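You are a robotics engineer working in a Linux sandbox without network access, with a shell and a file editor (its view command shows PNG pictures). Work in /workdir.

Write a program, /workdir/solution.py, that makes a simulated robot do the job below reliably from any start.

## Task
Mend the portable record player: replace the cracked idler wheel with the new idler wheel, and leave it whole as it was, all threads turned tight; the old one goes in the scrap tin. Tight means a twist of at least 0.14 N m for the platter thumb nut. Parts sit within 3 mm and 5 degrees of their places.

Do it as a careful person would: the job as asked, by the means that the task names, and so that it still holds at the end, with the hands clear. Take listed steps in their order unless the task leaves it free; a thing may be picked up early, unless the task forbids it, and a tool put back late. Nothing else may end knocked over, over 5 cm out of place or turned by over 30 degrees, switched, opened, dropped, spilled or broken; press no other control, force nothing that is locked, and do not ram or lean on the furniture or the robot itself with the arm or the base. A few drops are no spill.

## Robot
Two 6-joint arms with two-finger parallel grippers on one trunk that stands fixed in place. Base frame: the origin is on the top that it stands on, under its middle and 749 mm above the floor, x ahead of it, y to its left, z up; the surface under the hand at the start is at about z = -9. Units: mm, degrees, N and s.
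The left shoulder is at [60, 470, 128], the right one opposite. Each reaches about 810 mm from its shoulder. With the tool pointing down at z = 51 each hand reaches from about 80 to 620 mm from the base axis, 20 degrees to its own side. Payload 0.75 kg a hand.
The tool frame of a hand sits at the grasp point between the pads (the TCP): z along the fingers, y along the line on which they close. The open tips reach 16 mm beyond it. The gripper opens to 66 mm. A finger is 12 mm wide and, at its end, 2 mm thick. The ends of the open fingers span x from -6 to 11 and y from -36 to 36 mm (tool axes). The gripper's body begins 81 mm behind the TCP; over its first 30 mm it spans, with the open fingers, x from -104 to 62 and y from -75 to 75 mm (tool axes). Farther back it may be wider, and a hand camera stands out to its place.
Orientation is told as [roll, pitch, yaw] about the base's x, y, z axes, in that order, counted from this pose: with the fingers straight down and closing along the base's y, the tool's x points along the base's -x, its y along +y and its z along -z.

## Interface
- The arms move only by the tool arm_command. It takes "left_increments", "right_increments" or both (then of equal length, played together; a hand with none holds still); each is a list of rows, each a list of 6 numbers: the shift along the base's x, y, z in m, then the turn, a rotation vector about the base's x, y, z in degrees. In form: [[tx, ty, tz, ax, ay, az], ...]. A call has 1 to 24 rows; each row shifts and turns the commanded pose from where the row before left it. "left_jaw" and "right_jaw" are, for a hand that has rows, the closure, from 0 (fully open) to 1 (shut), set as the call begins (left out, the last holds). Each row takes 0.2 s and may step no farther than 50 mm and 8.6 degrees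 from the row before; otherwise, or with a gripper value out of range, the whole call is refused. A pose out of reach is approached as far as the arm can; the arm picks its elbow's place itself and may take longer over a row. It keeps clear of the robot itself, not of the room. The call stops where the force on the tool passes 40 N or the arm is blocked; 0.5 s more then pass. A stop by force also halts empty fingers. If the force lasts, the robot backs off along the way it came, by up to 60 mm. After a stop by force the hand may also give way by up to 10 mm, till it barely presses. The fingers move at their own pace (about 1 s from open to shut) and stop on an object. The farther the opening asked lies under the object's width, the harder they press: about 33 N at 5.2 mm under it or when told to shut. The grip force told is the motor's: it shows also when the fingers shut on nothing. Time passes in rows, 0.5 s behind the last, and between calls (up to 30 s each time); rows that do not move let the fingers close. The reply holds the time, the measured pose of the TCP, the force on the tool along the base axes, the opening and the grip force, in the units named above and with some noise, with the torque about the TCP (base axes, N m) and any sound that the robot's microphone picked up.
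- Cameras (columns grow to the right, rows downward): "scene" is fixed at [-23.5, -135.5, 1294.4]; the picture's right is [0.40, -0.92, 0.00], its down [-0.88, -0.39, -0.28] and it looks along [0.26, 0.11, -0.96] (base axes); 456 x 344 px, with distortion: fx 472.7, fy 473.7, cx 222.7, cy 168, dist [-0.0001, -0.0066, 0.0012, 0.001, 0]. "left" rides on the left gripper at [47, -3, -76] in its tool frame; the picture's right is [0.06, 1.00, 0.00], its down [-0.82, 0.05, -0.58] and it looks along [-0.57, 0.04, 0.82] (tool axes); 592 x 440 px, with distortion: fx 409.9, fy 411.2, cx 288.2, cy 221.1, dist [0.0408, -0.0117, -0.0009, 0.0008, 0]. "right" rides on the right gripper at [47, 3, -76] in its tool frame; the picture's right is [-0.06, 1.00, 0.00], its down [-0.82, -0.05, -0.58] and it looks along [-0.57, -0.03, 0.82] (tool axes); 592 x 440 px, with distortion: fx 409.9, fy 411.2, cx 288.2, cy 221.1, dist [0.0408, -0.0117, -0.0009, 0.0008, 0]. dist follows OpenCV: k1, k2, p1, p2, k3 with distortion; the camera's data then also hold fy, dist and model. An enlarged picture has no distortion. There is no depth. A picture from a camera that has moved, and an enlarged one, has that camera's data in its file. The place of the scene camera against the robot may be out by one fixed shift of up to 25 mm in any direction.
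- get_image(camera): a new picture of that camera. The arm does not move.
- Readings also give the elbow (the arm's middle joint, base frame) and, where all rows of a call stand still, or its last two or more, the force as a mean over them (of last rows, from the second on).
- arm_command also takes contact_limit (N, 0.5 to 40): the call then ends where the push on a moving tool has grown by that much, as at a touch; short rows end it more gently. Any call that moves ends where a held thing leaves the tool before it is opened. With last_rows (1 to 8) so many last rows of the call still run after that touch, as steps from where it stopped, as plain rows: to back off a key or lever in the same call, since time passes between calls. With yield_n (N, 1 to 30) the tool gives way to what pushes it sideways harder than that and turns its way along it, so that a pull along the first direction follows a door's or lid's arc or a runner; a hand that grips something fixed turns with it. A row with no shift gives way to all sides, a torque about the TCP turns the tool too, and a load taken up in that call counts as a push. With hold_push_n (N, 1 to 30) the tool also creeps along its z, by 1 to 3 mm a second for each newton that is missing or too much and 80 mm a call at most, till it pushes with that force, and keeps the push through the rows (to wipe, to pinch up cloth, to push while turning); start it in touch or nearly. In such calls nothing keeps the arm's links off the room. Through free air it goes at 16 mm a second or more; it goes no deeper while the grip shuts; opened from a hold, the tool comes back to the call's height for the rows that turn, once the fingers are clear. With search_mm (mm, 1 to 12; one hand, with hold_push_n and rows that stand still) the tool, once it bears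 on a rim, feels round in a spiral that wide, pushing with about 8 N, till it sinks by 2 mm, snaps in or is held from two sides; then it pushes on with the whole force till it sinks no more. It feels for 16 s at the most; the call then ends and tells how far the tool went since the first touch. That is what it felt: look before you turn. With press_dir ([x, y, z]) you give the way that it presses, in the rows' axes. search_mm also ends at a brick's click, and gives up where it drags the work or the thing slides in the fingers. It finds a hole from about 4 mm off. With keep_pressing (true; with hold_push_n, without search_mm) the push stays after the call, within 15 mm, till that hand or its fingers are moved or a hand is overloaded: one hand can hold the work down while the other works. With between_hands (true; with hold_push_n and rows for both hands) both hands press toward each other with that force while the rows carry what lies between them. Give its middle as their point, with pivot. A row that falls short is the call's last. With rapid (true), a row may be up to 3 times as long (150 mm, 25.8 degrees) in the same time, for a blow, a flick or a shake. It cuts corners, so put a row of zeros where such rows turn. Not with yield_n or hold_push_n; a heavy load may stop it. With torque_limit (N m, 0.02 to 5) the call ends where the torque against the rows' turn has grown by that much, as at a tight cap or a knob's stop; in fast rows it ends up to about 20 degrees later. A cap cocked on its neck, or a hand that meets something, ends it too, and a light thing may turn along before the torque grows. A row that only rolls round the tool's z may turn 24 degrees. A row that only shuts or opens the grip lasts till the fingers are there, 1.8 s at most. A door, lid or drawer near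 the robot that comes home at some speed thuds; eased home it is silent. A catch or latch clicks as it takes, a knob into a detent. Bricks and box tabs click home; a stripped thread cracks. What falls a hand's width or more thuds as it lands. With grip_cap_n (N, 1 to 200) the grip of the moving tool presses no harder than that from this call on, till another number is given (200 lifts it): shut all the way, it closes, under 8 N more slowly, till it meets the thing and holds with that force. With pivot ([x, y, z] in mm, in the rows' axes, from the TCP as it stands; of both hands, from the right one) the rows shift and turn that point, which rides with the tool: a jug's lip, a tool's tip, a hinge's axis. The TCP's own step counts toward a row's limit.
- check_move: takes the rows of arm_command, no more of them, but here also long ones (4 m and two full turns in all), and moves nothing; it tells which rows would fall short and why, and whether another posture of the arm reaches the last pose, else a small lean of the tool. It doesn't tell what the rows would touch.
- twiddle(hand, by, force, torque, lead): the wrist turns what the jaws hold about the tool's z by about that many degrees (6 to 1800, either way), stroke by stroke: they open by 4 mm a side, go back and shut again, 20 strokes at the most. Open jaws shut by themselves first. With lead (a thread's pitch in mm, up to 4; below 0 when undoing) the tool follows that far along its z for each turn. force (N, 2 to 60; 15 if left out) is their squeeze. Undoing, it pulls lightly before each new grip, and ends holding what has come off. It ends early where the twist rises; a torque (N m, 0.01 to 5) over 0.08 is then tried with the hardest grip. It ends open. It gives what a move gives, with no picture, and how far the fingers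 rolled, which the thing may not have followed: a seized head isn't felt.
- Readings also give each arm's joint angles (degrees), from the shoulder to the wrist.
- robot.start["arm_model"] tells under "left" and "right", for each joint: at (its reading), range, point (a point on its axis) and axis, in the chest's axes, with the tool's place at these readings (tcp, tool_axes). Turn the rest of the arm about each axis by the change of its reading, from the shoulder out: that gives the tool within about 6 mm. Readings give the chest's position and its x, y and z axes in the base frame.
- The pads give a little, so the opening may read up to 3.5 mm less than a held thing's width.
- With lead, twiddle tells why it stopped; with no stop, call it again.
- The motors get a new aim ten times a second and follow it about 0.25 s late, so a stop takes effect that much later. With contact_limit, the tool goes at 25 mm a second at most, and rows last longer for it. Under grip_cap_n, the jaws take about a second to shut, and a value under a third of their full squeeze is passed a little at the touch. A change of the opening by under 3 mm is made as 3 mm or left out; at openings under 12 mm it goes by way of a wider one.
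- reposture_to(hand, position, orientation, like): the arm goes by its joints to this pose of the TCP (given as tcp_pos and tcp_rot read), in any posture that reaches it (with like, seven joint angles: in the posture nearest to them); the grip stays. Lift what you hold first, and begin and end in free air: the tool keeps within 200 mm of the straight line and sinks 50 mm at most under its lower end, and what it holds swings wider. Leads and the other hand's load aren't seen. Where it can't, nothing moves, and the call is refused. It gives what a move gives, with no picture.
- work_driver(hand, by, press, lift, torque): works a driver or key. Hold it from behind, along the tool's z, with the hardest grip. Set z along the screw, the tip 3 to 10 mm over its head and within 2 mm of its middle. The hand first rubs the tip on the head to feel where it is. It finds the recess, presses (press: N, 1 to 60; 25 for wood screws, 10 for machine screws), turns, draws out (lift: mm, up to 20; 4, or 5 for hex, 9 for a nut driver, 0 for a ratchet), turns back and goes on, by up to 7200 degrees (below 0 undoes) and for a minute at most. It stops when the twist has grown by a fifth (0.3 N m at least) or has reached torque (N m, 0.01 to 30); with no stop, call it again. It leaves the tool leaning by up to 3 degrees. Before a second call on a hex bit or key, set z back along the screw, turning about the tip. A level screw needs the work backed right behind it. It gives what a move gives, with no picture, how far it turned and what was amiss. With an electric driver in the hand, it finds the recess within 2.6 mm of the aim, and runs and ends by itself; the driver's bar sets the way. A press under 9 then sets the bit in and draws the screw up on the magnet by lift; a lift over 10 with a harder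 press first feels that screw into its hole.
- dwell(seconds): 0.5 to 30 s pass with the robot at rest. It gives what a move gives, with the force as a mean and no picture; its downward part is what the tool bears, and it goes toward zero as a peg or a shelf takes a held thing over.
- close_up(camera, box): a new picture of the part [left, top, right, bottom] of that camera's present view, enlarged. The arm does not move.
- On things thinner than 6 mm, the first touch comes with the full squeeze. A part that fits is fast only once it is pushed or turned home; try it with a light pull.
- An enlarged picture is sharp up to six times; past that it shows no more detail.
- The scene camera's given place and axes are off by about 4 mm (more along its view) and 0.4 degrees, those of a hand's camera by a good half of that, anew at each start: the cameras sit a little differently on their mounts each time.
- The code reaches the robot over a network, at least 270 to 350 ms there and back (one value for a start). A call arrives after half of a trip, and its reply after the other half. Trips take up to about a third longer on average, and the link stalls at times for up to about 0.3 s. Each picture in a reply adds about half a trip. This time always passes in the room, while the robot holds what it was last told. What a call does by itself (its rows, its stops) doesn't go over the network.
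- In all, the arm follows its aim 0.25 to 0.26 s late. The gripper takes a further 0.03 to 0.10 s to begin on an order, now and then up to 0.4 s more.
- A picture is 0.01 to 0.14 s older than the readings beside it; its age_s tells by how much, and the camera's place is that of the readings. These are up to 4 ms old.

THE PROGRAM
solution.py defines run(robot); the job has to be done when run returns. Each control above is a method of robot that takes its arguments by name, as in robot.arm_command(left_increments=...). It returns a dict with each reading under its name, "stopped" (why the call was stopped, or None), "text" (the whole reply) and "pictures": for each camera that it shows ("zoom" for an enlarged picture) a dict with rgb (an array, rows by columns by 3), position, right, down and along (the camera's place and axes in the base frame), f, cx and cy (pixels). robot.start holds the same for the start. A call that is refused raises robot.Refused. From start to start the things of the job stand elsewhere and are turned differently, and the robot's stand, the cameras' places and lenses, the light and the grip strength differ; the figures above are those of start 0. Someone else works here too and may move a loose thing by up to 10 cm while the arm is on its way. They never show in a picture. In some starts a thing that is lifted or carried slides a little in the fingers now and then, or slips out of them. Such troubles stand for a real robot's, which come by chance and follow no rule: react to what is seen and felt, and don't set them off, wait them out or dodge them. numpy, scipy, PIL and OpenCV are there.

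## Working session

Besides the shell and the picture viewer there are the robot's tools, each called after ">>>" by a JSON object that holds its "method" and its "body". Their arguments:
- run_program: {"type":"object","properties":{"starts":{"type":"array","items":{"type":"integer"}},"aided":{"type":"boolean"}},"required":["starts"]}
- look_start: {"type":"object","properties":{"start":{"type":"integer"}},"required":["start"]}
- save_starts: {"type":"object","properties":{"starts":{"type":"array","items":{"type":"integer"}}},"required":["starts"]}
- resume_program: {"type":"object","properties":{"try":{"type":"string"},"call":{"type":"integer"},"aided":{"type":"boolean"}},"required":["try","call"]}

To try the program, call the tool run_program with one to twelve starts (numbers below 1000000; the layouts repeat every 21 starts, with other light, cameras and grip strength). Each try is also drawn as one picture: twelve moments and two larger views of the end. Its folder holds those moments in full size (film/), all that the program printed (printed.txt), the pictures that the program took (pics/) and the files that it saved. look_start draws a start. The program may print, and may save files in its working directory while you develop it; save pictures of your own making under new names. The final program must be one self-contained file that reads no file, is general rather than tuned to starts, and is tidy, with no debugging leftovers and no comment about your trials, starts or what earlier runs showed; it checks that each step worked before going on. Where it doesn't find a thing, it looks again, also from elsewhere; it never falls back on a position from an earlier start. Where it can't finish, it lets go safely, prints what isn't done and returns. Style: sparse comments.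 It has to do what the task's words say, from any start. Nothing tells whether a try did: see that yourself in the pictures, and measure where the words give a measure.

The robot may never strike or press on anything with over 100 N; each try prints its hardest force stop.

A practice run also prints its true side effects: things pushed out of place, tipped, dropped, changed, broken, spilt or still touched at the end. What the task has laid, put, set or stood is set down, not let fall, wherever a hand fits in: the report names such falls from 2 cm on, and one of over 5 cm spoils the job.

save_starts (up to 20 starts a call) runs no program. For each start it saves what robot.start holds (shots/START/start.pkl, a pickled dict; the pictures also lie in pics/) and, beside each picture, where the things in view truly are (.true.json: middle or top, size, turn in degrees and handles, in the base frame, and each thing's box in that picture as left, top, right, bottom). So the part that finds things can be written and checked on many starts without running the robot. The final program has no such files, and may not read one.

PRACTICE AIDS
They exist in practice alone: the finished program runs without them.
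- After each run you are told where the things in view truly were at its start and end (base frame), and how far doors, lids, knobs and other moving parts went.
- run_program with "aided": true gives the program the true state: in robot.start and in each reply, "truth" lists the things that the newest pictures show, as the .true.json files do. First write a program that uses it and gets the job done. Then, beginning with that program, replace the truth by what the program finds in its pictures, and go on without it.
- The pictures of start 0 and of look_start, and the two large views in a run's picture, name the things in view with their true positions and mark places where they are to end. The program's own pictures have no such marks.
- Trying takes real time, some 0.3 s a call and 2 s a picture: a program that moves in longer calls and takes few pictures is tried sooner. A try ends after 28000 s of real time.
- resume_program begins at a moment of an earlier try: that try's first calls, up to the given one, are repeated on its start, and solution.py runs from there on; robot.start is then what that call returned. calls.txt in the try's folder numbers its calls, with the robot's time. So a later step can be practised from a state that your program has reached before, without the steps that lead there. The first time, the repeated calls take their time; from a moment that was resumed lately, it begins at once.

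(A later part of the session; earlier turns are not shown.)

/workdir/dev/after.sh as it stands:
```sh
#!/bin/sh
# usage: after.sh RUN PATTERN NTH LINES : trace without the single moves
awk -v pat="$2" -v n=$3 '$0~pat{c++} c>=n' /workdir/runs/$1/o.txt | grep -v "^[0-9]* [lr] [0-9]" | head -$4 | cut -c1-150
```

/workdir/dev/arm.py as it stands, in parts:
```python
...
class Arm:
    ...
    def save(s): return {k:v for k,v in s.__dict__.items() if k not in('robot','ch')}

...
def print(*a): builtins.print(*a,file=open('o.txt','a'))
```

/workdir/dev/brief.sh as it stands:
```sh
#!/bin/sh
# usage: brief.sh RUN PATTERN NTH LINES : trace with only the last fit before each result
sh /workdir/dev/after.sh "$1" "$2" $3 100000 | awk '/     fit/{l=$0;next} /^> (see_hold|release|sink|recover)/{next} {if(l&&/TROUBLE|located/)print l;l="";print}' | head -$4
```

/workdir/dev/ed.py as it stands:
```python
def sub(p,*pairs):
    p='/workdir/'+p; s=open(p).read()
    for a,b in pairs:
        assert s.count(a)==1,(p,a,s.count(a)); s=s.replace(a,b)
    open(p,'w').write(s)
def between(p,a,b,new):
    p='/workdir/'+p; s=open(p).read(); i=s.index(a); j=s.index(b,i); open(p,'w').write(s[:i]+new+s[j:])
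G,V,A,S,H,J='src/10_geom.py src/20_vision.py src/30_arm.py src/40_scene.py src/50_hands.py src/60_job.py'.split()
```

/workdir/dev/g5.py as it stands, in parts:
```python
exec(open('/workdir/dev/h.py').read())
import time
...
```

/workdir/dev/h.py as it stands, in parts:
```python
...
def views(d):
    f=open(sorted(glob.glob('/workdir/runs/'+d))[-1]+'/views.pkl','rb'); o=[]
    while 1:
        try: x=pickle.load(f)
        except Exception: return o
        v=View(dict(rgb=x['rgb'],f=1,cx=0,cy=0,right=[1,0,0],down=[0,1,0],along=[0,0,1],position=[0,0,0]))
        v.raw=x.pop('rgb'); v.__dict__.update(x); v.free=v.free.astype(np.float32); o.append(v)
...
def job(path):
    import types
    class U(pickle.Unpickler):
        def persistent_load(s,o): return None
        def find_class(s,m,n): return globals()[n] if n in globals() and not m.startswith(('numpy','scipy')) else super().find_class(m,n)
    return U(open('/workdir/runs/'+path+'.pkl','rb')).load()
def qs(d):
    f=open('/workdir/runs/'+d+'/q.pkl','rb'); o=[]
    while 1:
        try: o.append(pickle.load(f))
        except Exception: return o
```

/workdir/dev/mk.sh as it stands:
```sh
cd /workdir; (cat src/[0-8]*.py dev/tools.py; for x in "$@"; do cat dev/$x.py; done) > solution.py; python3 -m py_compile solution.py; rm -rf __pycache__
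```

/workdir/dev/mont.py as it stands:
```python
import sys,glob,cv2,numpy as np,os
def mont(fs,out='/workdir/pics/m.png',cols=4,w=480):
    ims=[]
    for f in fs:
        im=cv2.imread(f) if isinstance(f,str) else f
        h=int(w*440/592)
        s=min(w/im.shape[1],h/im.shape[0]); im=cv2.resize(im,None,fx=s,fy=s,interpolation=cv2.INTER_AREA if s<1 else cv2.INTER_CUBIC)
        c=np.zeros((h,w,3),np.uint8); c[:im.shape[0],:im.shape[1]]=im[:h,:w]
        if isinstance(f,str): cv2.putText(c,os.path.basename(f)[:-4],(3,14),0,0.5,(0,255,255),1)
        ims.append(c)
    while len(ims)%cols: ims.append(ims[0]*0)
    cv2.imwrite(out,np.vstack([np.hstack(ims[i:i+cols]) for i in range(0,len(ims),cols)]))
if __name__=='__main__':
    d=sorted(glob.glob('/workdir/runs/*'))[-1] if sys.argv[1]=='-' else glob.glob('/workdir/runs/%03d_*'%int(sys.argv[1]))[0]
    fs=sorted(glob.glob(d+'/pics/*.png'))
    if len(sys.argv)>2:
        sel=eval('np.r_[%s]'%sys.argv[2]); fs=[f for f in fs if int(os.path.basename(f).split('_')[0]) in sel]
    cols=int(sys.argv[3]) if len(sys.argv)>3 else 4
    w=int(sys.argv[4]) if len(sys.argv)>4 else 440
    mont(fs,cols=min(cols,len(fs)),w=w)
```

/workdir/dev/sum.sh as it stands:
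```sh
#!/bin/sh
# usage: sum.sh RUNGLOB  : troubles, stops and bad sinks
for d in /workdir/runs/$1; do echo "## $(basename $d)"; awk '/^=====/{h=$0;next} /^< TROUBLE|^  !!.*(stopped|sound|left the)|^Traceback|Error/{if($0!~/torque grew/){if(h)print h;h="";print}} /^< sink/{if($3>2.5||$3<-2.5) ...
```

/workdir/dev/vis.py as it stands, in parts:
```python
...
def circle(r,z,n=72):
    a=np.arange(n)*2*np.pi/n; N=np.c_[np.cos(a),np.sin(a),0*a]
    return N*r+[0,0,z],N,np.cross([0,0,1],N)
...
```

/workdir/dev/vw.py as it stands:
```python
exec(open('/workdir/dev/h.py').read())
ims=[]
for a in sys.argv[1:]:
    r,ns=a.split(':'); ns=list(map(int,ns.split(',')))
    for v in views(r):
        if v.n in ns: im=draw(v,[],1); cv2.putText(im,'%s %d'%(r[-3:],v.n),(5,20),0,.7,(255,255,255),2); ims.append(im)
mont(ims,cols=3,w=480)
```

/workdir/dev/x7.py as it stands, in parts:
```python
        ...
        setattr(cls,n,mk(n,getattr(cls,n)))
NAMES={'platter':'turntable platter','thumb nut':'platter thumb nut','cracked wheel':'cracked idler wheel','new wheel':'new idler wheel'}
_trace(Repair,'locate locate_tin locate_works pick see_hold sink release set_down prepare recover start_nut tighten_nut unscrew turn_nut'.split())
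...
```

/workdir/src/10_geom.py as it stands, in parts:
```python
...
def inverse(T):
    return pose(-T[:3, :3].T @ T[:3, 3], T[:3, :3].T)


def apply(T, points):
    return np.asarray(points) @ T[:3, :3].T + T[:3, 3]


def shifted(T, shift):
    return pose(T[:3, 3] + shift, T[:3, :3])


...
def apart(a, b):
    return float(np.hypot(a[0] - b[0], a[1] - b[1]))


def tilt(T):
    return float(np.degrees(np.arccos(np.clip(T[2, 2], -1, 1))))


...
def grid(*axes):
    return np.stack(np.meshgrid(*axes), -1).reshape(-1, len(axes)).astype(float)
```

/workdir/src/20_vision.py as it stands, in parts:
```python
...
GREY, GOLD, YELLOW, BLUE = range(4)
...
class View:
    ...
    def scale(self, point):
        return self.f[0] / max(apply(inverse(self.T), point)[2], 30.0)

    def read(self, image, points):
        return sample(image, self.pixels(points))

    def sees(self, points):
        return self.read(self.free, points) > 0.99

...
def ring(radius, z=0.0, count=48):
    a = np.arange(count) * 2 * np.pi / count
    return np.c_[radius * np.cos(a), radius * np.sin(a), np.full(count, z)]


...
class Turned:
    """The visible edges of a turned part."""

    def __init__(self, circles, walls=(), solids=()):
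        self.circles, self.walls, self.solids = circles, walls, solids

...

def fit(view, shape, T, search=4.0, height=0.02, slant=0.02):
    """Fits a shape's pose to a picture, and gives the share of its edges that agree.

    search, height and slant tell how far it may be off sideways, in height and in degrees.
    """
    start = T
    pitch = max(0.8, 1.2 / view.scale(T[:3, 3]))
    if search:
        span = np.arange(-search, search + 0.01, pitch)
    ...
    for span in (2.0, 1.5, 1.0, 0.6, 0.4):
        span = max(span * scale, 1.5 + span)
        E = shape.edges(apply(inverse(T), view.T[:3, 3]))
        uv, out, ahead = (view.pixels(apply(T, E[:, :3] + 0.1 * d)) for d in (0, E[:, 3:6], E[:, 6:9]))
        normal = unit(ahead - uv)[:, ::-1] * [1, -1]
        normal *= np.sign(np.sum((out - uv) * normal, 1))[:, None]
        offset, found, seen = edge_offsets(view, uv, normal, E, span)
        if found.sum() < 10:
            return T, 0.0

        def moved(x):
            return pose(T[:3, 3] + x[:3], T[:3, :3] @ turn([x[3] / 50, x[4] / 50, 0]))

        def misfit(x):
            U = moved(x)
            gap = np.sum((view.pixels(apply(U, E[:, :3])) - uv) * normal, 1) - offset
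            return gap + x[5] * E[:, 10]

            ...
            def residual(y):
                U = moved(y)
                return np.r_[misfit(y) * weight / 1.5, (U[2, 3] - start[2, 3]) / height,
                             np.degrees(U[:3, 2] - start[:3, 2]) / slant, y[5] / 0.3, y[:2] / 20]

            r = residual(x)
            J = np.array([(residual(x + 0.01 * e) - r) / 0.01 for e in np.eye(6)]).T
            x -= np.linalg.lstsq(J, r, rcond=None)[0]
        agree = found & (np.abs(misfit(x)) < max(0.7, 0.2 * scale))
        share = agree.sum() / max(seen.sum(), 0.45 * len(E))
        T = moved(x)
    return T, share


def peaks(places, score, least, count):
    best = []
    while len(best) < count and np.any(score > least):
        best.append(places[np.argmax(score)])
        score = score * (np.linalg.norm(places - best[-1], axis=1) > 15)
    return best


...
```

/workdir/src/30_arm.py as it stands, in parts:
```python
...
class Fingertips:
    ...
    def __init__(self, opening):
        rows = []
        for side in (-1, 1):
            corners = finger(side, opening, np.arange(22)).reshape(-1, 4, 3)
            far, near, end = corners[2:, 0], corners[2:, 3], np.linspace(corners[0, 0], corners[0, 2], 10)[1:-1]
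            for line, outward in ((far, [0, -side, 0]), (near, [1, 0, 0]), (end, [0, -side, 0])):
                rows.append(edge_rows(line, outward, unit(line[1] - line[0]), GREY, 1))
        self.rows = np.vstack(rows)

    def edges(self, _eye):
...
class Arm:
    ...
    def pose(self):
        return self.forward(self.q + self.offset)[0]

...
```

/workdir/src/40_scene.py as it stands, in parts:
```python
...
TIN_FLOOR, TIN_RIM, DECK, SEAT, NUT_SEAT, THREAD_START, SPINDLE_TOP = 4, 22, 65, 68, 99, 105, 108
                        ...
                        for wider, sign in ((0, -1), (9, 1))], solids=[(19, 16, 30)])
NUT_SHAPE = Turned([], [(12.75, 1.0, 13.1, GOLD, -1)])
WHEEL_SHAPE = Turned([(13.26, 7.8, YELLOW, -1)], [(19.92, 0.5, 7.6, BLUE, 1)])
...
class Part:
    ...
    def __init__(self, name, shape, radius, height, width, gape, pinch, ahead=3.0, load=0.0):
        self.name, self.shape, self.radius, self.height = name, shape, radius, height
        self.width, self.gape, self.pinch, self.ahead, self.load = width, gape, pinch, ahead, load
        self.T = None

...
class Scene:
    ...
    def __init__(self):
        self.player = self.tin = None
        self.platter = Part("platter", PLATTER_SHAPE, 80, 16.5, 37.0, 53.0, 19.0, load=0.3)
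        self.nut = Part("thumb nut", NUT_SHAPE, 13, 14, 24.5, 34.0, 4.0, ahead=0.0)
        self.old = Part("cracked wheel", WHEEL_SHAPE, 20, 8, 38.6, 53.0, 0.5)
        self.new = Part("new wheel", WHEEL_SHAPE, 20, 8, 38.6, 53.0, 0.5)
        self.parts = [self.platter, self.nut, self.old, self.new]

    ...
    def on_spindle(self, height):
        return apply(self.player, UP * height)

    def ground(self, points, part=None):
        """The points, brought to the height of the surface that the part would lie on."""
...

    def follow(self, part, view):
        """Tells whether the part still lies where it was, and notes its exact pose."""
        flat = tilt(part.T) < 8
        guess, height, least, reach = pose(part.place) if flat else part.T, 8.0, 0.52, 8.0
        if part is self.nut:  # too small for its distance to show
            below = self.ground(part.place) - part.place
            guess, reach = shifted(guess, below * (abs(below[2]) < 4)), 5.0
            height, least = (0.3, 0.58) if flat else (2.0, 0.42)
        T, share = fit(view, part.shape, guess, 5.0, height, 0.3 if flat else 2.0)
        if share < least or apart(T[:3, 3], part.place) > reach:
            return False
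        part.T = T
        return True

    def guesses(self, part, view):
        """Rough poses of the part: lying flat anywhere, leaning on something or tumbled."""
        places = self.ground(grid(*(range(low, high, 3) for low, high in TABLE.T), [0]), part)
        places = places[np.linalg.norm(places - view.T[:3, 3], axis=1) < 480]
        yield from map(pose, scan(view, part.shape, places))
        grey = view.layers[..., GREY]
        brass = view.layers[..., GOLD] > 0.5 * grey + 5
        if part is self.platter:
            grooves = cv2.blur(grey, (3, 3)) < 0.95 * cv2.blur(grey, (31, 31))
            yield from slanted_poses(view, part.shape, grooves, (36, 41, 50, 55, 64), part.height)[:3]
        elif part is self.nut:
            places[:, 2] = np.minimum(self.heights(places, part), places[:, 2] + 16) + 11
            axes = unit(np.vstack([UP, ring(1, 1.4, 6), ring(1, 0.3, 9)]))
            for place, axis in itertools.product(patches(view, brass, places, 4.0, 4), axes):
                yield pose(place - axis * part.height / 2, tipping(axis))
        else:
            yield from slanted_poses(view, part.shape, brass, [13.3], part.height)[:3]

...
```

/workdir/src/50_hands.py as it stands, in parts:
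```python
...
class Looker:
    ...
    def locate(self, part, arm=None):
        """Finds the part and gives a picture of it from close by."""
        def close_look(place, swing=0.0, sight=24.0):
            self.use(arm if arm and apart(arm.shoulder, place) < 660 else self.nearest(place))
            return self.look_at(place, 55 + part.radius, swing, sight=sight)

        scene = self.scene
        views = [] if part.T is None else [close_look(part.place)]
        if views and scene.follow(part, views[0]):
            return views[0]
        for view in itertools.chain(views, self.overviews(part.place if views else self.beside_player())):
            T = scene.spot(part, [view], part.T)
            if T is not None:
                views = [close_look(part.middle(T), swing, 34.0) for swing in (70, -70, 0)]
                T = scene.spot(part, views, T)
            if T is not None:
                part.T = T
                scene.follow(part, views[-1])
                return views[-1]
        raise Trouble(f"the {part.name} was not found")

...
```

View /workdir/pics/m.png

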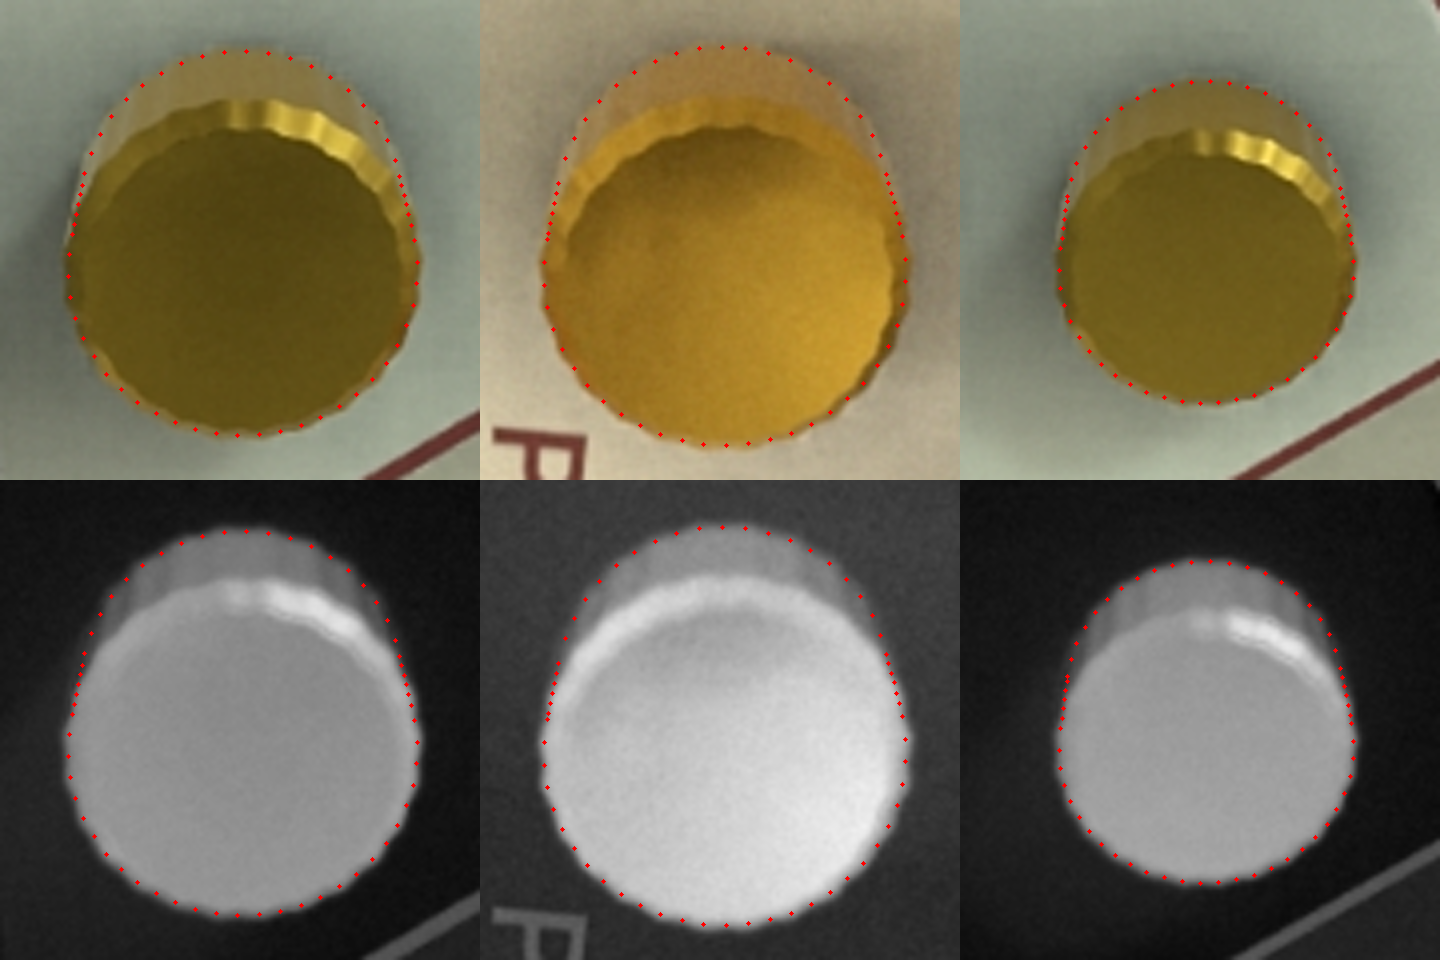

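```bash
cd /workdir; cat > dev/g6.py <<'E'
exec(open('/workdir/dev/h.py').read())
src=open('/workdir/src/20_vision.py').read()
src=src[src.index('def fit('):src.index('def peaks(')].replace('def fit(','def fit2(').replace("share = agree.sum() / max(seen.sum(), 0.45 * len(E))","share = [(found & (np.abs(misfit(x)) < max(0.7, b * scale))).sum() / max(seen.sum(), 0.45 * len(E)) for b in (.2,.3,.4)]").replace('return T, 0.0','return T,[0,0,0]')
exec(src)
R=[]
for d in sorted(glob.glob('/workdir/runs/02[4689]_*')):
    r=os.path.basename(d)
    try: sc=job(r+'/k3').scene
    except Exception as e: continue
    vs=views(r); t0=[v.truth for v in vs if 'platter thumb nut' in v.truth][0]
    off=sc.on_spindle(NUT_SEAT+7)-t0['platter thumb nut']['centre']
    for v in vs[14:]:
        t=v.truth['platter thumb nut']; c=t['centre']+off
        dist=np.linalg.norm(c-v.T[:3,3])
        if v.opening<30 or dist>190 or not v.sees(c+ring(13)).all(): continue
        h=c[2]-sc.level-7; g=min([0,65,84.5,99],key=lambda z:abs(z-h+2))
        T,s=fit2(v,NUT_SHAPE,pose([c[0],c[1],sc.level+g]),7,.3,.3)
        R.append((t.get('tilt',0),dist,*s,int(r[-3:]),v.n,h-g))
R=np.array(R,float); np.save('/tmp/R.npy',R)
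for name,m in (('flat',((R[:,0]<3)|(R[:,0]>177))&(abs(R[:,-1])<2.5)),('lean',(abs(R[:,0]-90)<80)&(abs(R[:,0]-90)>10)),('side',abs(R[:,0]-90)<=10)):
    for dn,dm in (('near',R[:,1]<145),('far',R[:,1]>=145)):
        X=R[m&dm]
        if len(X): print(name,dn,len(X)); print(np.percentile(X[:,2:5],[0,2,10,50,90,98,100],axis=0).T)
E
time python3 dev/g6.py
```

```text
flat near 153
[[0.45 0.48 0.65 0.77 0.87 0.89 0.93]
 [0.53 0.7  0.78 0.87 0.94 0.98 1.  ]
 [0.6  0.77 0.87 0.92 0.98 1.   1.  ]]
flat far 299
[[0.57 0.77 0.82 0.88 0.95 0.98 1.  ]
 [0.63 0.78 0.85 0.9  0.95 0.98 1.  ]
 [0.78 0.83 0.88 0.92 0.98 1.   1.  ]]
lean near 34
[[0.13 0.14 0.18 0.26 0.49 0.53 0.53]
 [0.13 0.18 0.22 0.32 0.55 0.59 0.62]
 [0.27 0.28 0.28 0.4  0.64 0.67 0.68]]
lean far 38
[[0.18 0.2  0.22 0.28 0.52 0.6  0.62]
 [0.18 0.2  0.22 0.28 0.52 0.6  0.62]
 [0.25 0.26 0.28 0.37 0.67 0.73 0.73]]
side near 34
[[0.   0.08 0.13 0.21 0.31 0.32 0.33]
 [0.   0.1  0.17 0.25 0.35 0.38 0.4 ]
 [0.   0.11 0.2  0.29 0.41 0.44 0.47]]
side far 71
[[0.13 0.13 0.15 0.22 0.33 0.43 0.53]
 [0.13 0.13 0.15 0.23 0.33 0.43 0.53]
 [0.15 0.16 0.18 0.28 0.38 0.5  0.6 ]]
real	0m17.920s
user	0m15.379s
sys	0m2.677s
```

```bash
cd /workdir; python3 - <<'E'
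exec(open('/workdir/dev/ed.py').read())
between(S,'    def follow(self, part, view):','    def guesses(self, part, view):','''    def follow(self, part, view, least=0.47):
        """Tells whether the part still lies where it was, and notes its exact pose."""
        flat = tilt(part.T) < 8
        guess, height, reach = pose(part.place) if flat else part.T, 8.0, 8.0
        if part is self.nut:  # too small for its distance to show
            below = self.ground(part.place) - part.place
            guess, height, reach = shifted(guess, below * (abs(below[2]) < 4)), 0.3 if flat else 2.0, 5.0
        T, share = fit(view, part.shape, guess, 5.0, height, 0.3 if flat else 2.0)
        if share < least or apart(T[:3, 3], part.place) > reach:
            return False
        part.T = T
        return True

''')
sub(S,("NUT_SHAPE = Turned([], [(12.75, 1.0, 13.1, GOLD, -1)])","NUT_SHAPE = Turned([], [(12.75, 1.0, 13.1, GOLD, -1)], rough=0.3)"))
sub(V,('''    def __init__(self, circles, walls=(), solids=()):
        self.circles, self.walls, self.solids = circles, walls, solids''','''    def __init__(self, circles, walls=(), solids=(), rough=0.2):
        self.circles, self.walls, self.solids, self.rough = circles, walls, solids, rough'''),("max(0.7, 0.2 * scale)","max(0.7, shape.rough * scale)"))
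sub(A,("        self.rows = np.vstack(rows)\n","        self.rows, self.rough = np.vstack(rows), 0.2\n"))
sub(H,("        if views and scene.follow(part, views[0]):","        if views and tilt(part.T) < 8 and scene.follow(part, views[0], 0.68 if part is scene.nut else 0.52):"))
E
sh dev/brief.sh 029_start128 "DROP" 3 50; sed -i "s/^TOSS=.*/TOSS=['wheel']/" dev/toss.py; sh dev/mk.sh x7 toss
```

```text
  !! DROP stopped thumb nut [ -2.  -1. 125.]
301 look left
> locate thumb nut -
308 look left
310 look left
313 look left
315 look left
     fit NUT [409.9 150.2 106.8] d [-0.   0.8  0.1] tilt 179.7 share 0.83
  located thumb nut [409.9 150.2 100. ] tilt 179.7 true [412.0, 151.0, 98.0] 180
> pick thumb nut left 35
318 look left
328 look left
     fit NUT [391.5 158.5 108.4] d [-15.8   6.4   3.4] tilt 154.3 share 0.21
< TROUBLE see_hold the thumb nut does not sit well in the fingers
< TROUBLE pick the thumb nut does not sit well in the fingers
329 look left
336 look left
< hold thumb nut [-3.4  0.1 10.1] [33.2  0.9] true tilt 108
< sink 0.9289997352507016
> locate thumb nut -
347 look left
349 look left
352 look left
354 look left
     fit NUT [310.7 250.8  84.2] d [-0.4  0.1  0.3] tilt 82.5 share 0.98
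  located thumb nut [310.7 250.8  77.4] tilt 82.5 true [306.0, 256.0, 84.0] 85
> pick thumb nut left 21
357 look left
369 look left
< hold thumb nut [-11.8  -1.   13.9] [51.8  4.6] true tilt 86
372 look left
< hold thumb nut [-11.7  -1.1  13.8] [52.1  4.3] true tilt 33
< sink 0.8746400288908831
> locate thumb nut -
384 look left
     fit NUT [301.5 249.8  80.5] d [ 0.3 -1.1  1.1] tilt 31.3 share 0.65
  located thumb nut [301.5 249.8  73.7] tilt 31.3 true [302.0, 252.0, 79.0] 0
> pick thumb nut left 21
387 look left
399 look left
< hold thumb nut [-6.2  1.  24.3] [21.2 -5.3] true tilt 1
  !! 400 stopped in row 3 (left hand): the held thing left the tool; the commanded pose is now the measured one
< TROUBLE pick the left hand was stopped: stopped in row 3 (left hand): the held thing left the tool; the commanded pose is now the measured one
402 look left
> locate thumb nut -
409 look left
411 look left
414 look left
416 look left
     fit NUT [313.1 235.4  71.8] d [-0.7 -0.  -0. ] tilt 0.0 share 0.90
```

>>> {"method": "run_program", "body": {"starts": [131,135,136,137,139,128], "aided": true}}

```text
start 131: the program ran to its end; ended at 1305 s after 839 calls; force stops 0; side effects: none; picture: runs/030_start131/film.png
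truly, at the start (base frame, mm): portable record player middle [342.0, 78.0, 59.0], turned -77.0 degrees; new idler wheel middle [299.0, -257.0, 17.0], turned -92.0 degrees; turntable platter middle [342.0, 114.0, 88.0], turned -77.0 degrees; platter thumb nut middle [342.0, 114.0, 111.0], turned -77.0 degrees; phono scrap top [433.0, -299.0, 9.0], turned -91.0 degrees; record player project board middle [363.0, -18.0, 7.0], turned -91.0 degrees; scrap tin middle [433.0, -299.0, 16.0], turned -91.0 degrees; record player leaflet middle [633.0, -22.0, 129.0], turned -91.0 degrees
truly, at the end (base frame, mm): portable record player middle [343.0, 78.0, 59.0], turned -77.0 degrees; turntable platter middle [343.0, 114.0, 88.0], turned -88.0 degrees; platter thumb nut middle [237.0, 165.0, 77.0], turned -8.0 degrees; cracked idler wheel middle [439.0, -301.0, 13.0], turned 49.0 degrees; phono scrap top [434.0, -298.0, 9.0], turned -91.0 degrees; scrap tin middle [434.0, -298.0, 16.0], turned -91.0 degrees

start 135: the program ran to its end; ended at 720 s after 453 calls; force stops 0; side effects: phono worn was dropped, not set down; picture: runs/030_start135/film.png
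truly, at the start (base frame, mm): portable record player middle [373.0, -91.0, 55.0], turned -84.0 degrees; new idler wheel middle [289.0, -297.0, 13.0], turned -96.0 degrees; turntable platter middle [378.0, -56.0, 84.0], turned -84.0 degrees; platter thumb nut middle [378.0, -56.0, 107.0], turned -84.0 degrees; phono scrap top [420.0, -348.0, 5.0], turned -95.0 degrees; scrap tin middle [420.0, -348.0, 12.0], turned -95.0 degrees; record player project board middle [369.0, -63.0, 3.0], turned -95.0 degrees
truly, at the end (base frame, mm): portable record player middle [373.0, -91.0, 55.0], turned -84.0 degrees; new idler wheel middle [328.0, -150.0, 70.0], turned 84.0 degrees; turntable platter middle [381.0, 156.0, 16.0], turned -71.0 degrees; platter thumb nut middle [294.0, -144.0, 73.0], turned 30.0 degrees; cracked idler wheel middle [411.0, -316.0, 9.0], turned -31.0 degrees; phono scrap top [420.0, -347.0, 5.0], turned -95.0 degrees; scrap tin middle [420.0, -347.0, 12.0], turned -95.0 degrees; record player project board middle [369.0, -63.0, 3.0], turned -95.0 degrees; record player leaflet middle [648.0, -132.0, 124.0], turned -95.0 degrees
Trouble: the fingers met something above the new wheel.
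Trouble: the fingers met something above the new wheel.
Trouble: the fingers met something above the new wheel.
Trouble: the fingers met something above the new wheel.
FAILED back new wheel

start 136: the program ran to its end; ended at 512 s after 282 calls; force stops 0; side effects: phono worn is still touched; picture: runs/030_start136/film.png
truly, at the start (base frame, mm): portable record player middle [356.0, -40.0, 54.0], turned -81.0 degrees; new idler wheel middle [314.0, -231.0, 12.0], turned -89.0 degrees; turntable platter middle [358.0, -4.0, 83.0], turned -81.0 degrees; platter thumb nut middle [358.0, -4.0, 106.0], turned -81.0 degrees; phono scrap top [451.0, -266.0, 4.0], turned -88.0 degrees; scrap tin middle [451.0, -266.0, 11.0], turned -88.0 degrees; record player project board middle [365.0, 11.0, 2.0], turned -88.0 degrees; record player leaflet middle [641.0, 43.0, 123.0], turned -88.0 degrees
truly, at the end (base frame, mm): portable record player middle [356.0, -40.0, 54.0], turned -81.0 degrees; new idler wheel middle [314.0, -231.0, 12.0], turned -89.0 degrees; turntable platter middle [343.0, 210.0, 15.0], turned -100.0 degrees; platter thumb nut middle [281.0, -98.0, 72.0], turned 32.0 degrees; cracked idler wheel middle [284.0, 27.0, 172.0], turned 156.0 degrees; phono scrap top [451.0, -266.0, 4.0], turned -88.0 degrees; record player project board middle [365.0, 11.0, 2.0], turned -88.0 degrees; scrap tin middle [451.0, -266.0, 11.0], turned -88.0 degrees; record player leaflet middle [641.0, 43.0, 123.0], turned -88.0 degrees
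Trouble: there is no room for the cracked wheel.
Trouble: there is no room for the cracked wheel.
Trouble: there is no room for the cracked wheel.
Trouble: there is no room for the cracked wheel.
Trouble: there is no room for the cracked wheel.
FAILED back cracked wheel
Trouble: there is no room for the cracked wheel.
Trouble: there is no room for the cracked wheel.
Trouble: there is no room for the cracked wheel.
Trouble: there is no room for the cracked wheel.
Trouble: there is no room for the cracked wheel.
Trouble: there is no room for the cracked wheel.
Trouble: there is no room for the cracked wheel.

start 137: the program ran to its end; ended at 1005 s after 584 calls; force stops 0; side effects: phono worn on the floor; phono worn was dropped, not set down; picture: runs/030_start137/film.png
truly, at the start (base frame, mm): portable record player middle [338.0, 71.0, 56.0], turned -66.0 degrees; new idler wheel middle [311.0, -300.0, 14.0], turned -85.0 degrees; turntable platter middle [331.0, 106.0, 85.0], turned -66.0 degrees; platter thumb nut middle [331.0, 106.0, 108.0], turned -66.0 degrees; phono scrap top [281.0, -196.0, 6.0], turned 34.0 degrees; scrap tin middle [281.0, -196.0, 13.0], turned 34.0 degrees; record player project board middle [345.0, -55.0, 4.0], turned -84.0 degrees; record player leaflet middle [620.0, 38.0, 126.0], turned -85.0 degrees
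truly, at the end (base frame, mm): portable record player middle [338.0, 71.0, 56.0], turned -66.0 degrees; new idler wheel middle [311.0, -300.0, 14.0], turned -85.0 degrees; turntable platter middle [252.0, 293.0, 17.0], turned -55.0 degrees; platter thumb nut middle [219.0, 139.0, 74.0], turned 4.0 degrees; phono scrap top [285.0, -196.0, 6.0], turned 35.0 degrees; scrap tin middle [285.0, -196.0, 13.0], turned 35.0 degrees; record player project board middle [345.0, -55.0, 4.0], turned -84.0 degrees
Trouble: the cracked wheel was not found.
Trouble: the cracked wheel was not found.
Trouble: the cracked wheel was not found.
Trouble: the cracked wheel was not found.
FAILED back cracked wheel

start 139: the program ran to its end; ended at 617 s after 368 calls; force stops 1, the hardest at 40 N; side effects: none; picture: runs/030_start139/film.png
truly, at the start (base frame, mm): portable record player middle [359.0, 21.0, 59.0], turned -75.0 degrees; new idler wheel middle [297.0, -245.0, 17.0], turned -94.0 degrees; turntable platter middle [358.0, 57.0, 88.0], turned -75.0 degrees; platter thumb nut middle [358.0, 57.0, 110.0], turned -75.0 degrees; phono scrap top [430.0, -291.0, 9.0], turned -93.0 degrees; record player project board middle [369.0, -8.0, 7.0], turned -93.0 degrees; scrap tin middle [430.0, -291.0, 16.0], turned -93.0 degrees; record player leaflet middle [651.0, 24.0, 128.0], turned -92.0 degrees
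truly, at the end (base frame, mm): portable record player middle [359.0, 20.0, 59.0], turned -75.0 degrees; new idler wheel middle [297.0, -245.0, 17.0], turned -94.0 degrees; turntable platter middle [325.0, 267.0, 20.0], turned -59.0 degrees; platter thumb nut middle [251.0, 104.0, 77.0], turned -13.0 degrees; cracked idler wheel middle [376.0, -106.0, 74.0], turned 176.0 degrees; phono scrap top [431.0, -292.0, 9.0], turned -93.0 degrees; scrap tin middle [431.0, -292.0, 16.0], turned -93.0 degrees
Trouble: the fingers met something above the cracked wheel.
Trouble: the fingers met something above the cracked wheel.
Trouble: the right hand was stopped: stopped in row 2 (right hand): the force on the tool passed its limit at 40 N (the readings are from after the stop); the commanded pose is now the measured one.
Trouble: the fingers met something above the cracked wheel.
FAILED back cracked wheel

start 128: the program ran to its end; ended at 616 s after 378 calls; force stops 0; side effects: phono worn was dropped, not set down; picture: runs/030_start128/film.png
truly, at the start (base frame, mm): portable record player middle [361.0, 131.0, 61.0], turned -101.0 degrees; new idler wheel middle [306.0, -227.0, 19.0], turned -90.0 degrees; turntable platter middle [376.0, 164.0, 90.0], turned -101.0 degrees; platter thumb nut middle [376.0, 164.0, 112.0], turned -101.0 degrees; phono scrap top [442.0, -265.0, 11.0], turned -89.0 degrees; record player project board middle [362.0, 14.0, 9.0], turned -89.0 degrees; scrap tin middle [442.0, -265.0, 18.0], turned -89.0 degrees; record player leaflet middle [653.0, 20.0, 130.0], turned -88.0 degrees
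truly, at the end (base frame, mm): portable record player middle [361.0, 131.0, 61.0], turned -101.0 degrees; turntable platter middle [397.0, 367.0, 22.0], turned -74.0 degrees; platter thumb nut middle [300.0, 255.0, 79.0], turned -18.0 degrees; cracked idler wheel middle [388.0, -43.0, 11.0], turned -160.0 degrees; phono scrap top [442.0, -264.0, 11.0], turned -89.0 degrees; scrap tin middle [442.0, -264.0, 18.0], turned -89.0 degrees
Trouble: the fingers met something above the cracked wheel.
Trouble: the fingers met something above the cracked wheel.
Trouble: the fingers met something above the cracked wheel.
Trouble: the fingers met something above the cracked wheel.
FAILED back cracked wheel
```

```bash
cd /workdir; sh dev/sum.sh '030_*' | cut -c1-120; for s in 135 139 128; do echo "### $s"; sh dev/brief.sh 030_start$s "TROUBLE pick" 1 12; done;  sh dev/brief.sh 030_start136 "DROP" 1 22
```

```text
## 030_start128
 1   !! DROP stopped cracked wheel [-11. -42. 107.]
 1 < sink 2.6
 1   !! BACK stopped True [447.0, -261.0, 15.0] 0 134
 1   !! DROP stopped cracked wheel [200.  57. 109.]
 4 < TROUBLE pick the fingers met something above the cracked wheel
 1   !! BACK stopped False [388.0, -43.0, 11.0] 0 101
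## 030_start131
 1   !! DROP stopped cracked wheel [-18. -44.  96.]
 1 < sink 3.3
 1   !! BACK stopped True [440.0, -295.0, 13.0] 0 138
 1   !! DROP stopped cracked wheel [208.   1.  99.]
 1 < sink 3.0
 1   !! BACK stopped True [440.0, -295.0, 13.0] 0 61
 1   !! DROP stopped cracked wheel [366.  10. 103.]
 1 < sink 3.2
 1   !! BACK stopped True [439.0, -301.0, 13.0] 0 74
 1   !! DROP stopped new wheel [ 257. -101.  106.]
 1   !! BACK stopped True [291.0, 134.0, 77.0] 0 62
 1   !! DROP stopped new wheel [-20. -42. 118.]
 1 < sink 3.0
 1   !! BACK stopped True [291.0, 134.0, 77.0] 0 115
 1   !! DROP stopped platter [-146.    8.   98.]
 1   !! BACK stopped True [342.0, 114.0, 88.0] 0 127
 1   !! DROP stopped platter [ -6.  -3. 121.]
 1   !! BACK stopped True [343.0, 114.0, 88.0] 0 126
## 030_start135
 1 < sink 3.1
 1   !! DROP stopped cracked wheel [ -8. -40. 106.]
 1   !! BACK stopped True [427.0, -345.0, 9.0] 0 67
 1   !! DROP stopped cracked wheel [167. -11. 109.]
 1   !! BACK stopped True [423.0, -345.0, 9.0] 0 72
 1   !! DROP stopped cracked wheel [262.  17.  96.]
 1   !! BACK stopped True [411.0, -316.0, 9.0] 0 9
 1   !! DROP stopped new wheel [125. -70. 122.]
 4 < TROUBLE pick the fingers met something above the new wheel
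 1   !! BACK stopped False [328.0, -150.0, 70.0] 180 106
## 030_start136
 1   !! DROP stopped cracked wheel [-31. -52. 105.]
 1 < TROUBLE prepare there is no room for the cracked wheel
 4 < TROUBLE recover there is no room for the cracked wheel
 1   !! BACK stopped False [292.0, 25.0, 124.0] 29 79
 6 < TROUBLE recover there is no room for the cracked wheel
## 030_start137
 1   !! DROP stopped cracked wheel [-35. -51.  98.]
 1   !! BACK stopped True [282.0, -195.0, 10.0] 0 141
 1   !! DROP stopped cracked wheel [110. -95. 110.]
 1   !! BACK stopped True [285.0, -195.0, 10.0] 0 72
 1   !! DROP stopped cracked wheel [ 238. -135.  121.]
 4 < TROUBLE locate the cracked wheel was not found
 1   !! BACK stopped False [838.0, -2451.0, -727.0] 90 339
## 030_start139
 1   !! DROP stopped cracked wheel [-10. -38. 119.]
 1   !! BACK stopped True [435.0, -290.0, 13.0] 0 123
 1   !! DROP stopped cracked wheel [161. -22. 111.]
 2 < TROUBLE pick the fingers met something above the cracked wheel
 1   !! 344 stops so far: 1, the hardest at 40 N / stopped in row 2 (right hand): the force on the tool passed its limit
 1 < TROUBLE pick the right hand was stopped: stopped in row 2 (right hand): the force on the tool passed its limit at 4
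 1 < TROUBLE pick the fingers met something above the cracked wheel
 1   !! BACK stopped False [376.0, -106.0, 74.0] 0 101
### 135
< TROUBLE pick the fingers met something above the new wheel
400 look right
> prepare new wheel [335.6 -23.   68.5]
> locate new wheel right
405 look right
     fit WHEEL [ 334.8 -144.3   65. ] d [ 0.5 -0.1 -0.4] tilt 0.0 share 0.91
  located new wheel [ 334.8 -144.3   64.5] tilt 0.0 true [327.0, -150.0, 70.0] 180
< prepare ('right', 0)
> locate_works right
407 look right
> pick new wheel right 0
411 look right
### 139
< TROUBLE pick the fingers met something above the cracked wheel
311 look right
> locate_tin
316 look right
> prepare cracked wheel [ 432.  -294.     8.3]
> locate cracked wheel right
318 look right
     fit WHEEL [ 377.  -107.3   69.3] d [ 0.4  0.  -0.3] tilt 0.0 share 0.69
  located cracked wheel [ 377.  -107.3   64.9] tilt 0.0 true [376.0, -105.0, 74.0] 0
< prepare ('right', 0)
> pick cracked wheel right 0
322 look right
### 128
< TROUBLE pick the fingers met something above the cracked wheel
322 look right
> locate_tin
327 look right
> prepare cracked wheel [ 441.  -261.    10.8]
> locate cracked wheel right
329 look right
     fit WHEEL [384.6 -44.5   8.1] d [0.2 0.  0.1] tilt 0.0 share 0.62
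  located cracked wheel [384.6 -44.5   1.3] tilt 0.0 true [388.0, -43.0, 11.0] 0
< prepare ('right', 5)
> pick cracked wheel right 5
333 look right
  !! DROP stopped cracked wheel [-31. -52. 105.]
209 look left
> locate_tin
217 look right
> prepare cracked wheel [ 450.  -261.     4.4]
> locate cracked wheel right
219 look right
221 look right
224 look right
226 look right
     fit WHEEL [294.5  24.1  75.2] d [0.3 0.3 0.3] tilt 30.8 share 0.88
  located cracked wheel [294.5  24.1  74.7] tilt 30.8 true [300.0, 21.0, 78.0] 31
> pick cracked wheel left 28
231 look left
241 look left
< hold cracked wheel [ 1.7  0.  13.8] [2.7 1.9] true tilt 31
< TROUBLE prepare there is no room for the cracked wheel
243 look left
< TROUBLE recover there is no room for the cracked wheel
247 look left
< TROUBLE recover there is no room for the cracked wheel
251 look left
```

```bash
cd /workdir; python3 dev/vw.py 030_start135:405,411 030_start139:318,322 030_start128:329,333; grep -A22 "^411 look" runs/030_start135/o.txt | cut -c1-170;  grep -A14 "^322 look" runs/030_start139/o.txt | cut -c1-170; grep -A14 "^333 look" runs/030_start128/o.txt | cut -c1-170
```

```text
411 look right
     fit WHEEL [ 334.4 -144.2   65.4] d [-0.3  0.1  0.4] tilt 0.0 share 0.90
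412 r 3 665.1 [ 336.6 -141.8  104. ]  qe [ 0.27 -0.17  0.51 -0.04 -0.56  0.29] [0.6, 1.7, 5.6] -0.02 52.9 0.1
413 r 1 666.1 [ 337.1 -141.4  101.6]  qe [ 0.3  -0.33  0.67 -0.04 -0.57  0.31] [2.5, 0.4, 5.1] -0.02 52.9 0.0
414 r 2 667.4 [ 335.7 -142.6   97.3]  qe [ 0.29 -0.16  0.45 -0.04 -0.62  0.18] [2.8, 1.6, 5.2] -0.02 52.9 0.0
415 r 2 668.6 [ 336.5 -141.6   95.6]  qe [ 0.32  0.16  0.55 -0.12 -0.63  0.21] [3.8, 3.2, 11.1] 0.04 52.9 0.6
< TROUBLE pick the fingers met something above the new wheel
> recover
416 look right
417 r 1 670.1 [ 336.4 -141.7   95.4]  qe [ 0.01 -1.21 -0.3  -0.07 -0.1  -0.03] [-0.9, -0.2, -0.4] -0.02 52.9 0.1
418 r 4 671.7 [ 336.6 -142.2  124.3] err [ 0.1 -0.6 -1.1] [-0.3  0.2  0.2] qe [ 0.06 -2.45 -0.5  -0.02 -0.    0.13] [-0.1, 0.3, -7.0] 0.01 52.9 0.1
> prepare new wheel [335.7 -23.1  68.5]
> locate new wheel right
419 r 4 674.5 [ 337.  -142.5  125.7]  qe [ 0.07 -2.26 -0.49  0.1   0.    0.12] [3.0, 3.9, -4.9] -0.01 65.9 0.1
420 r 1 675.6 [ 325.  -158.4  140.3] err [ 2.3 -0.3 -0.1] [-0.1 -0.2 -0.1] qe [ 0.34 -2.32  0.42  0.03  0.28  0.27] [9.1, 9.9, -1.0] 0.03 65.9 0.0
421 look right
     fit WHEEL [ 334.5 -144.2   65.1] d [ 0.1 -0.  -0.3] tilt 0.0 share 0.91
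  located new wheel [ 334.5 -144.2   64.6] tilt 0.0 true [327.0, -150.0, 70.0] 180
< prepare ('right', 0)
> locate_works right
422 r 5 678.9 [353.9 -51.7 145.9] err [-0.6 -2.6  0.4] [-0.3  0.2 -0.1] qe [ 0.3   0.08 -1.15  0.15  0.12 -0.25] [-10.8, -15.2, -6.1] 0.0 65.9 0.1
423 look right
     fit COLLAR [383.7 -49.7  65.6] d [-0.3 -0.1  0.1] tilt 0.0 share 0.94
322 look right
     fit WHEEL [ 376.7 -107.6   69.2] d [-0.4 -0.3 -0.1] tilt 0.1 share 0.71
323 r 3 549.8 [374.3 -98.9 105.1]  qe [-1.15 -0.63  0.38 -0.75  0.47 -0.76] [3.0, 15.2, 6.4] -0.15 54.1 4.0
324 r 2 551.1 [374.2 -99.  104.2]  qe [-1.69 -0.94  0.7  -0.95  0.46 -1.36] [3.0, 18.3, 7.5] -0.33 54.1 3.8
325 r 2 552.4 [374.2 -99.4 103.1]  qe [-2.11 -0.58  0.77 -1.36  0.64 -2.02] [5.3, 23.0, 9.5] -0.41 54.6 5.5
326 r 2 553.7 [374.3 -99.6 102.9]  qe [-2.51 -0.25  1.05 -1.8   0.54 -2.03] [2.7, 24.1, 14.5] -0.4 54.9 7.1
< TROUBLE pick the fingers met something above the cracked wheel
> recover
327 look right
328 r 1 555.3 [373.9 -98.7 102.9]  qe [-0.04 -1.47 -0.08 -0.11 -0.12 -0.11] [0.1, 0.7, -1.2] -0.03 53.0 0.3
329 r 5 557.2 [ 374.2 -100.   133.1] err [ 0.3 -1.2  0.2] [-0.3  0.1 -0.2] qe [ 0.01 -2.54 -0.5  -0.02 -0.09  0.1 ] [-0.7, 0.0, -6.5] 0.01 53.0 0.0
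> locate_tin
330 r 4 559.1 [ 374.4 -100.2  134.2]  qe [-0.04 -2.42 -0.46  0.18 -0.13  0.11] [4.0, 5.2, -1.1] 0.0 66.0 0.2
331 r 9 561.8 [ 331.8 -341.5  199.5] err [-0.9 -0.5  1.2] [-0.3 -0.3  0.2] qe [-0.44 -1.46  0.04  0.22  0.25 -0.35] [8.4, 5.0, 2.5] 0.0 66.0 0.0
332 look right
333 look right
     fit WHEEL [384.5 -44.5   8.5] d [-0.1 -0.   0.4] tilt 0.1 share 0.57
334 r 3 551.1 [385.4 -43.5  46.5]  qe [-0.11 -0.03 -0.21  0.27 -0.17 -0.42] [0.4, 1.7, 5.4] -0.04 52.7 0.0
335 r 2 552.3 [385.5 -43.1  42.5]  qe [-0.1  -0.04 -0.1   0.28 -0.28 -0.44] [1.4, 2.4, 5.4] 0.0 52.7 0.0
336 r 2 553.5 [385.3 -43.7  38.3]  qe [-0.05  0.08 -0.26  0.28 -0.23 -0.32] [0.9, 1.1, 5.9] 0.06 52.7 0.1
337 r 2 554.8 [386.  -43.4  37.2]  qe [ 0.05  0.33 -0.05  0.25 -0.55  0.35] [1.0, -1.6, 9.9] 0.23 52.7 0.2
< TROUBLE pick the fingers met something above the cracked wheel
> recover
338 look right
339 r 1 556.2 [385.7 -44.5  36.8]  qe [ 0.04 -1.49 -0.26  0.05 -0.21  0.02] [-1.9, -3.9, -3.0] 0.0 52.7 0.1
340 r 5 558.0 [384.2 -45.6  66.2] err [-1.6 -1.  -0.6] [-0.3  0.2 -0.1] qe [-0.03 -2.62 -0.83  0.1   0.02  0.11] [-0.1, 0.0, -6.5] 0.02 52.7 0.1
> locate_tin
341 r 4 559.8 [384.1 -45.5  67.2]  qe [-0.03 -2.51 -0.83  0.06  0.    0.13] [4.0, 6.9, -4.6] 0.0 65.6 0.0
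342 r 12 563.1 [ 347.6 -312.7  201.4] err [-0.9 -1.   0.6] [-0.2 -0.2 -0.1] qe [-0.23 -1.6  -0.06  0.02  0.29  0.07] [10.2, 5.1, 1.6] 0.03 65.6 0.0
343 look right
```

View /workdir/pics/m.png

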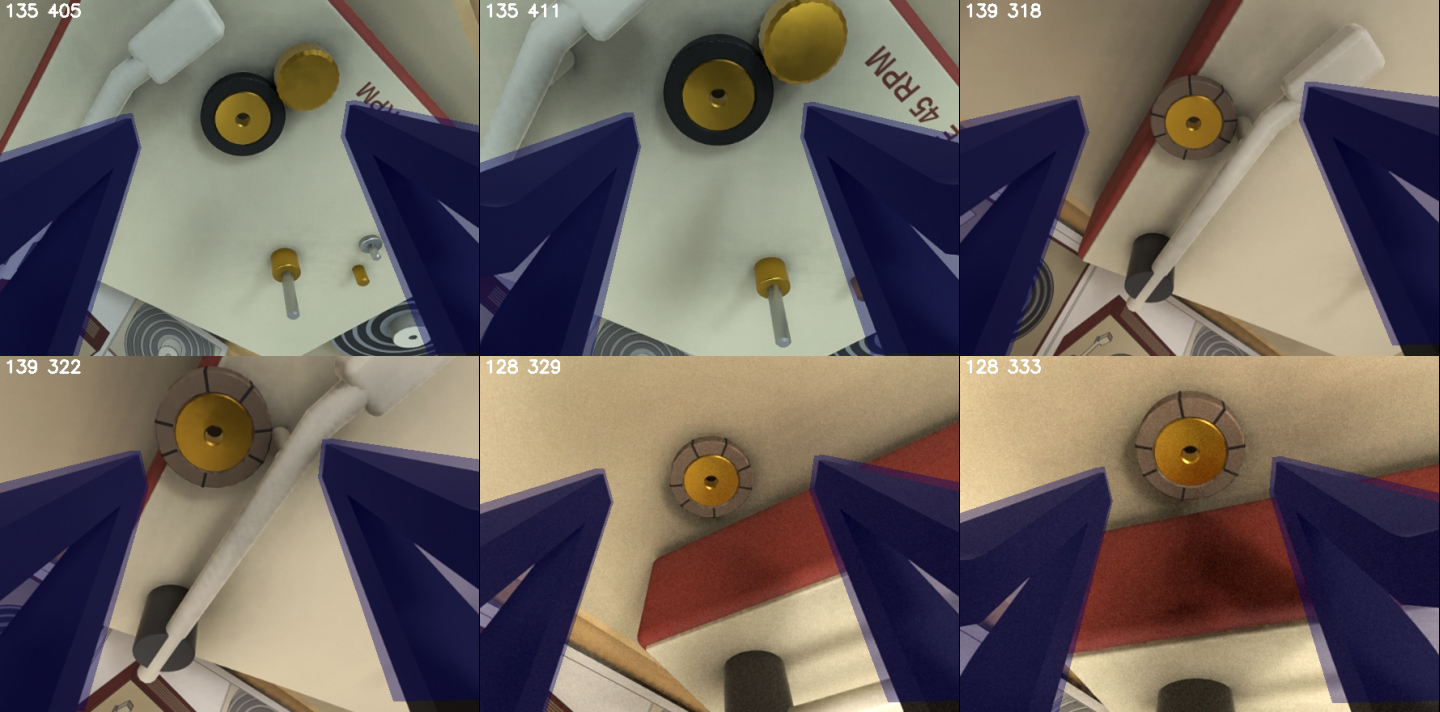

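```bash
cd /workdir; cat > dev/g7.py <<'E'
exec(open('/workdir/dev/h.py').read())
for q in qs('030_start128'):
    if 333<q[0]<339: print(q[0],q[4],q[8])
ims=[]
for r,ns in (('030_start139',[318]),('030_start128',[329]),('030_start135',[405])):
    sc=job(r+'/k3').scene
    vs=views(r); 
    best=sorted(vs,key=lambda v:-v.sees(apply(sc.player,grid(range(112,160,5),range(-105,108,5),[90]))).mean()*v.scale(apply(sc.player,[135,0,90]))**.3)[:2]
    for v in best:
        for z in (65,90):
            xs,ys=np.arange(95,190,1/3),np.arange(120,-130,-1/3)
            P=apply(sc.player,grid(xs,ys,[z])).reshape(len(ys),len(xs),3)
            im=np.uint8(np.clip(v.read(v.rgb,P),0,255))[:,:,::-1].copy()
            for x in range(100,190,20):
                for y in range(-120,121,20): cv2.circle(im,((x-95)*3,(120-y)*3),1,(255,0,0),-1)
            e=apply(inverse(sc.player),v.T[:3,3]).round().astype(int)
            cv2.putText(im,'z%d %s'%(z,e),(2,14),0,.5,(255,255,255),1)
            if z==90: ims.append(im)
cv2.imwrite('/workdir/pics/m.png',np.hstack(ims))
E
python3 dev/g7.py
```

```text
334 [0.4, 1.7, 5.4] [-0.26, 0.17, -0.04]
335 [1.4, 2.4, 5.4] [-0.3, 0.15, 0.0]
336 [0.9, 1.1, 5.9] [-0.18, 0.22, 0.06]
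337 [1.0, -1.6, 9.9] [0.1, 0.41, 0.23]
```

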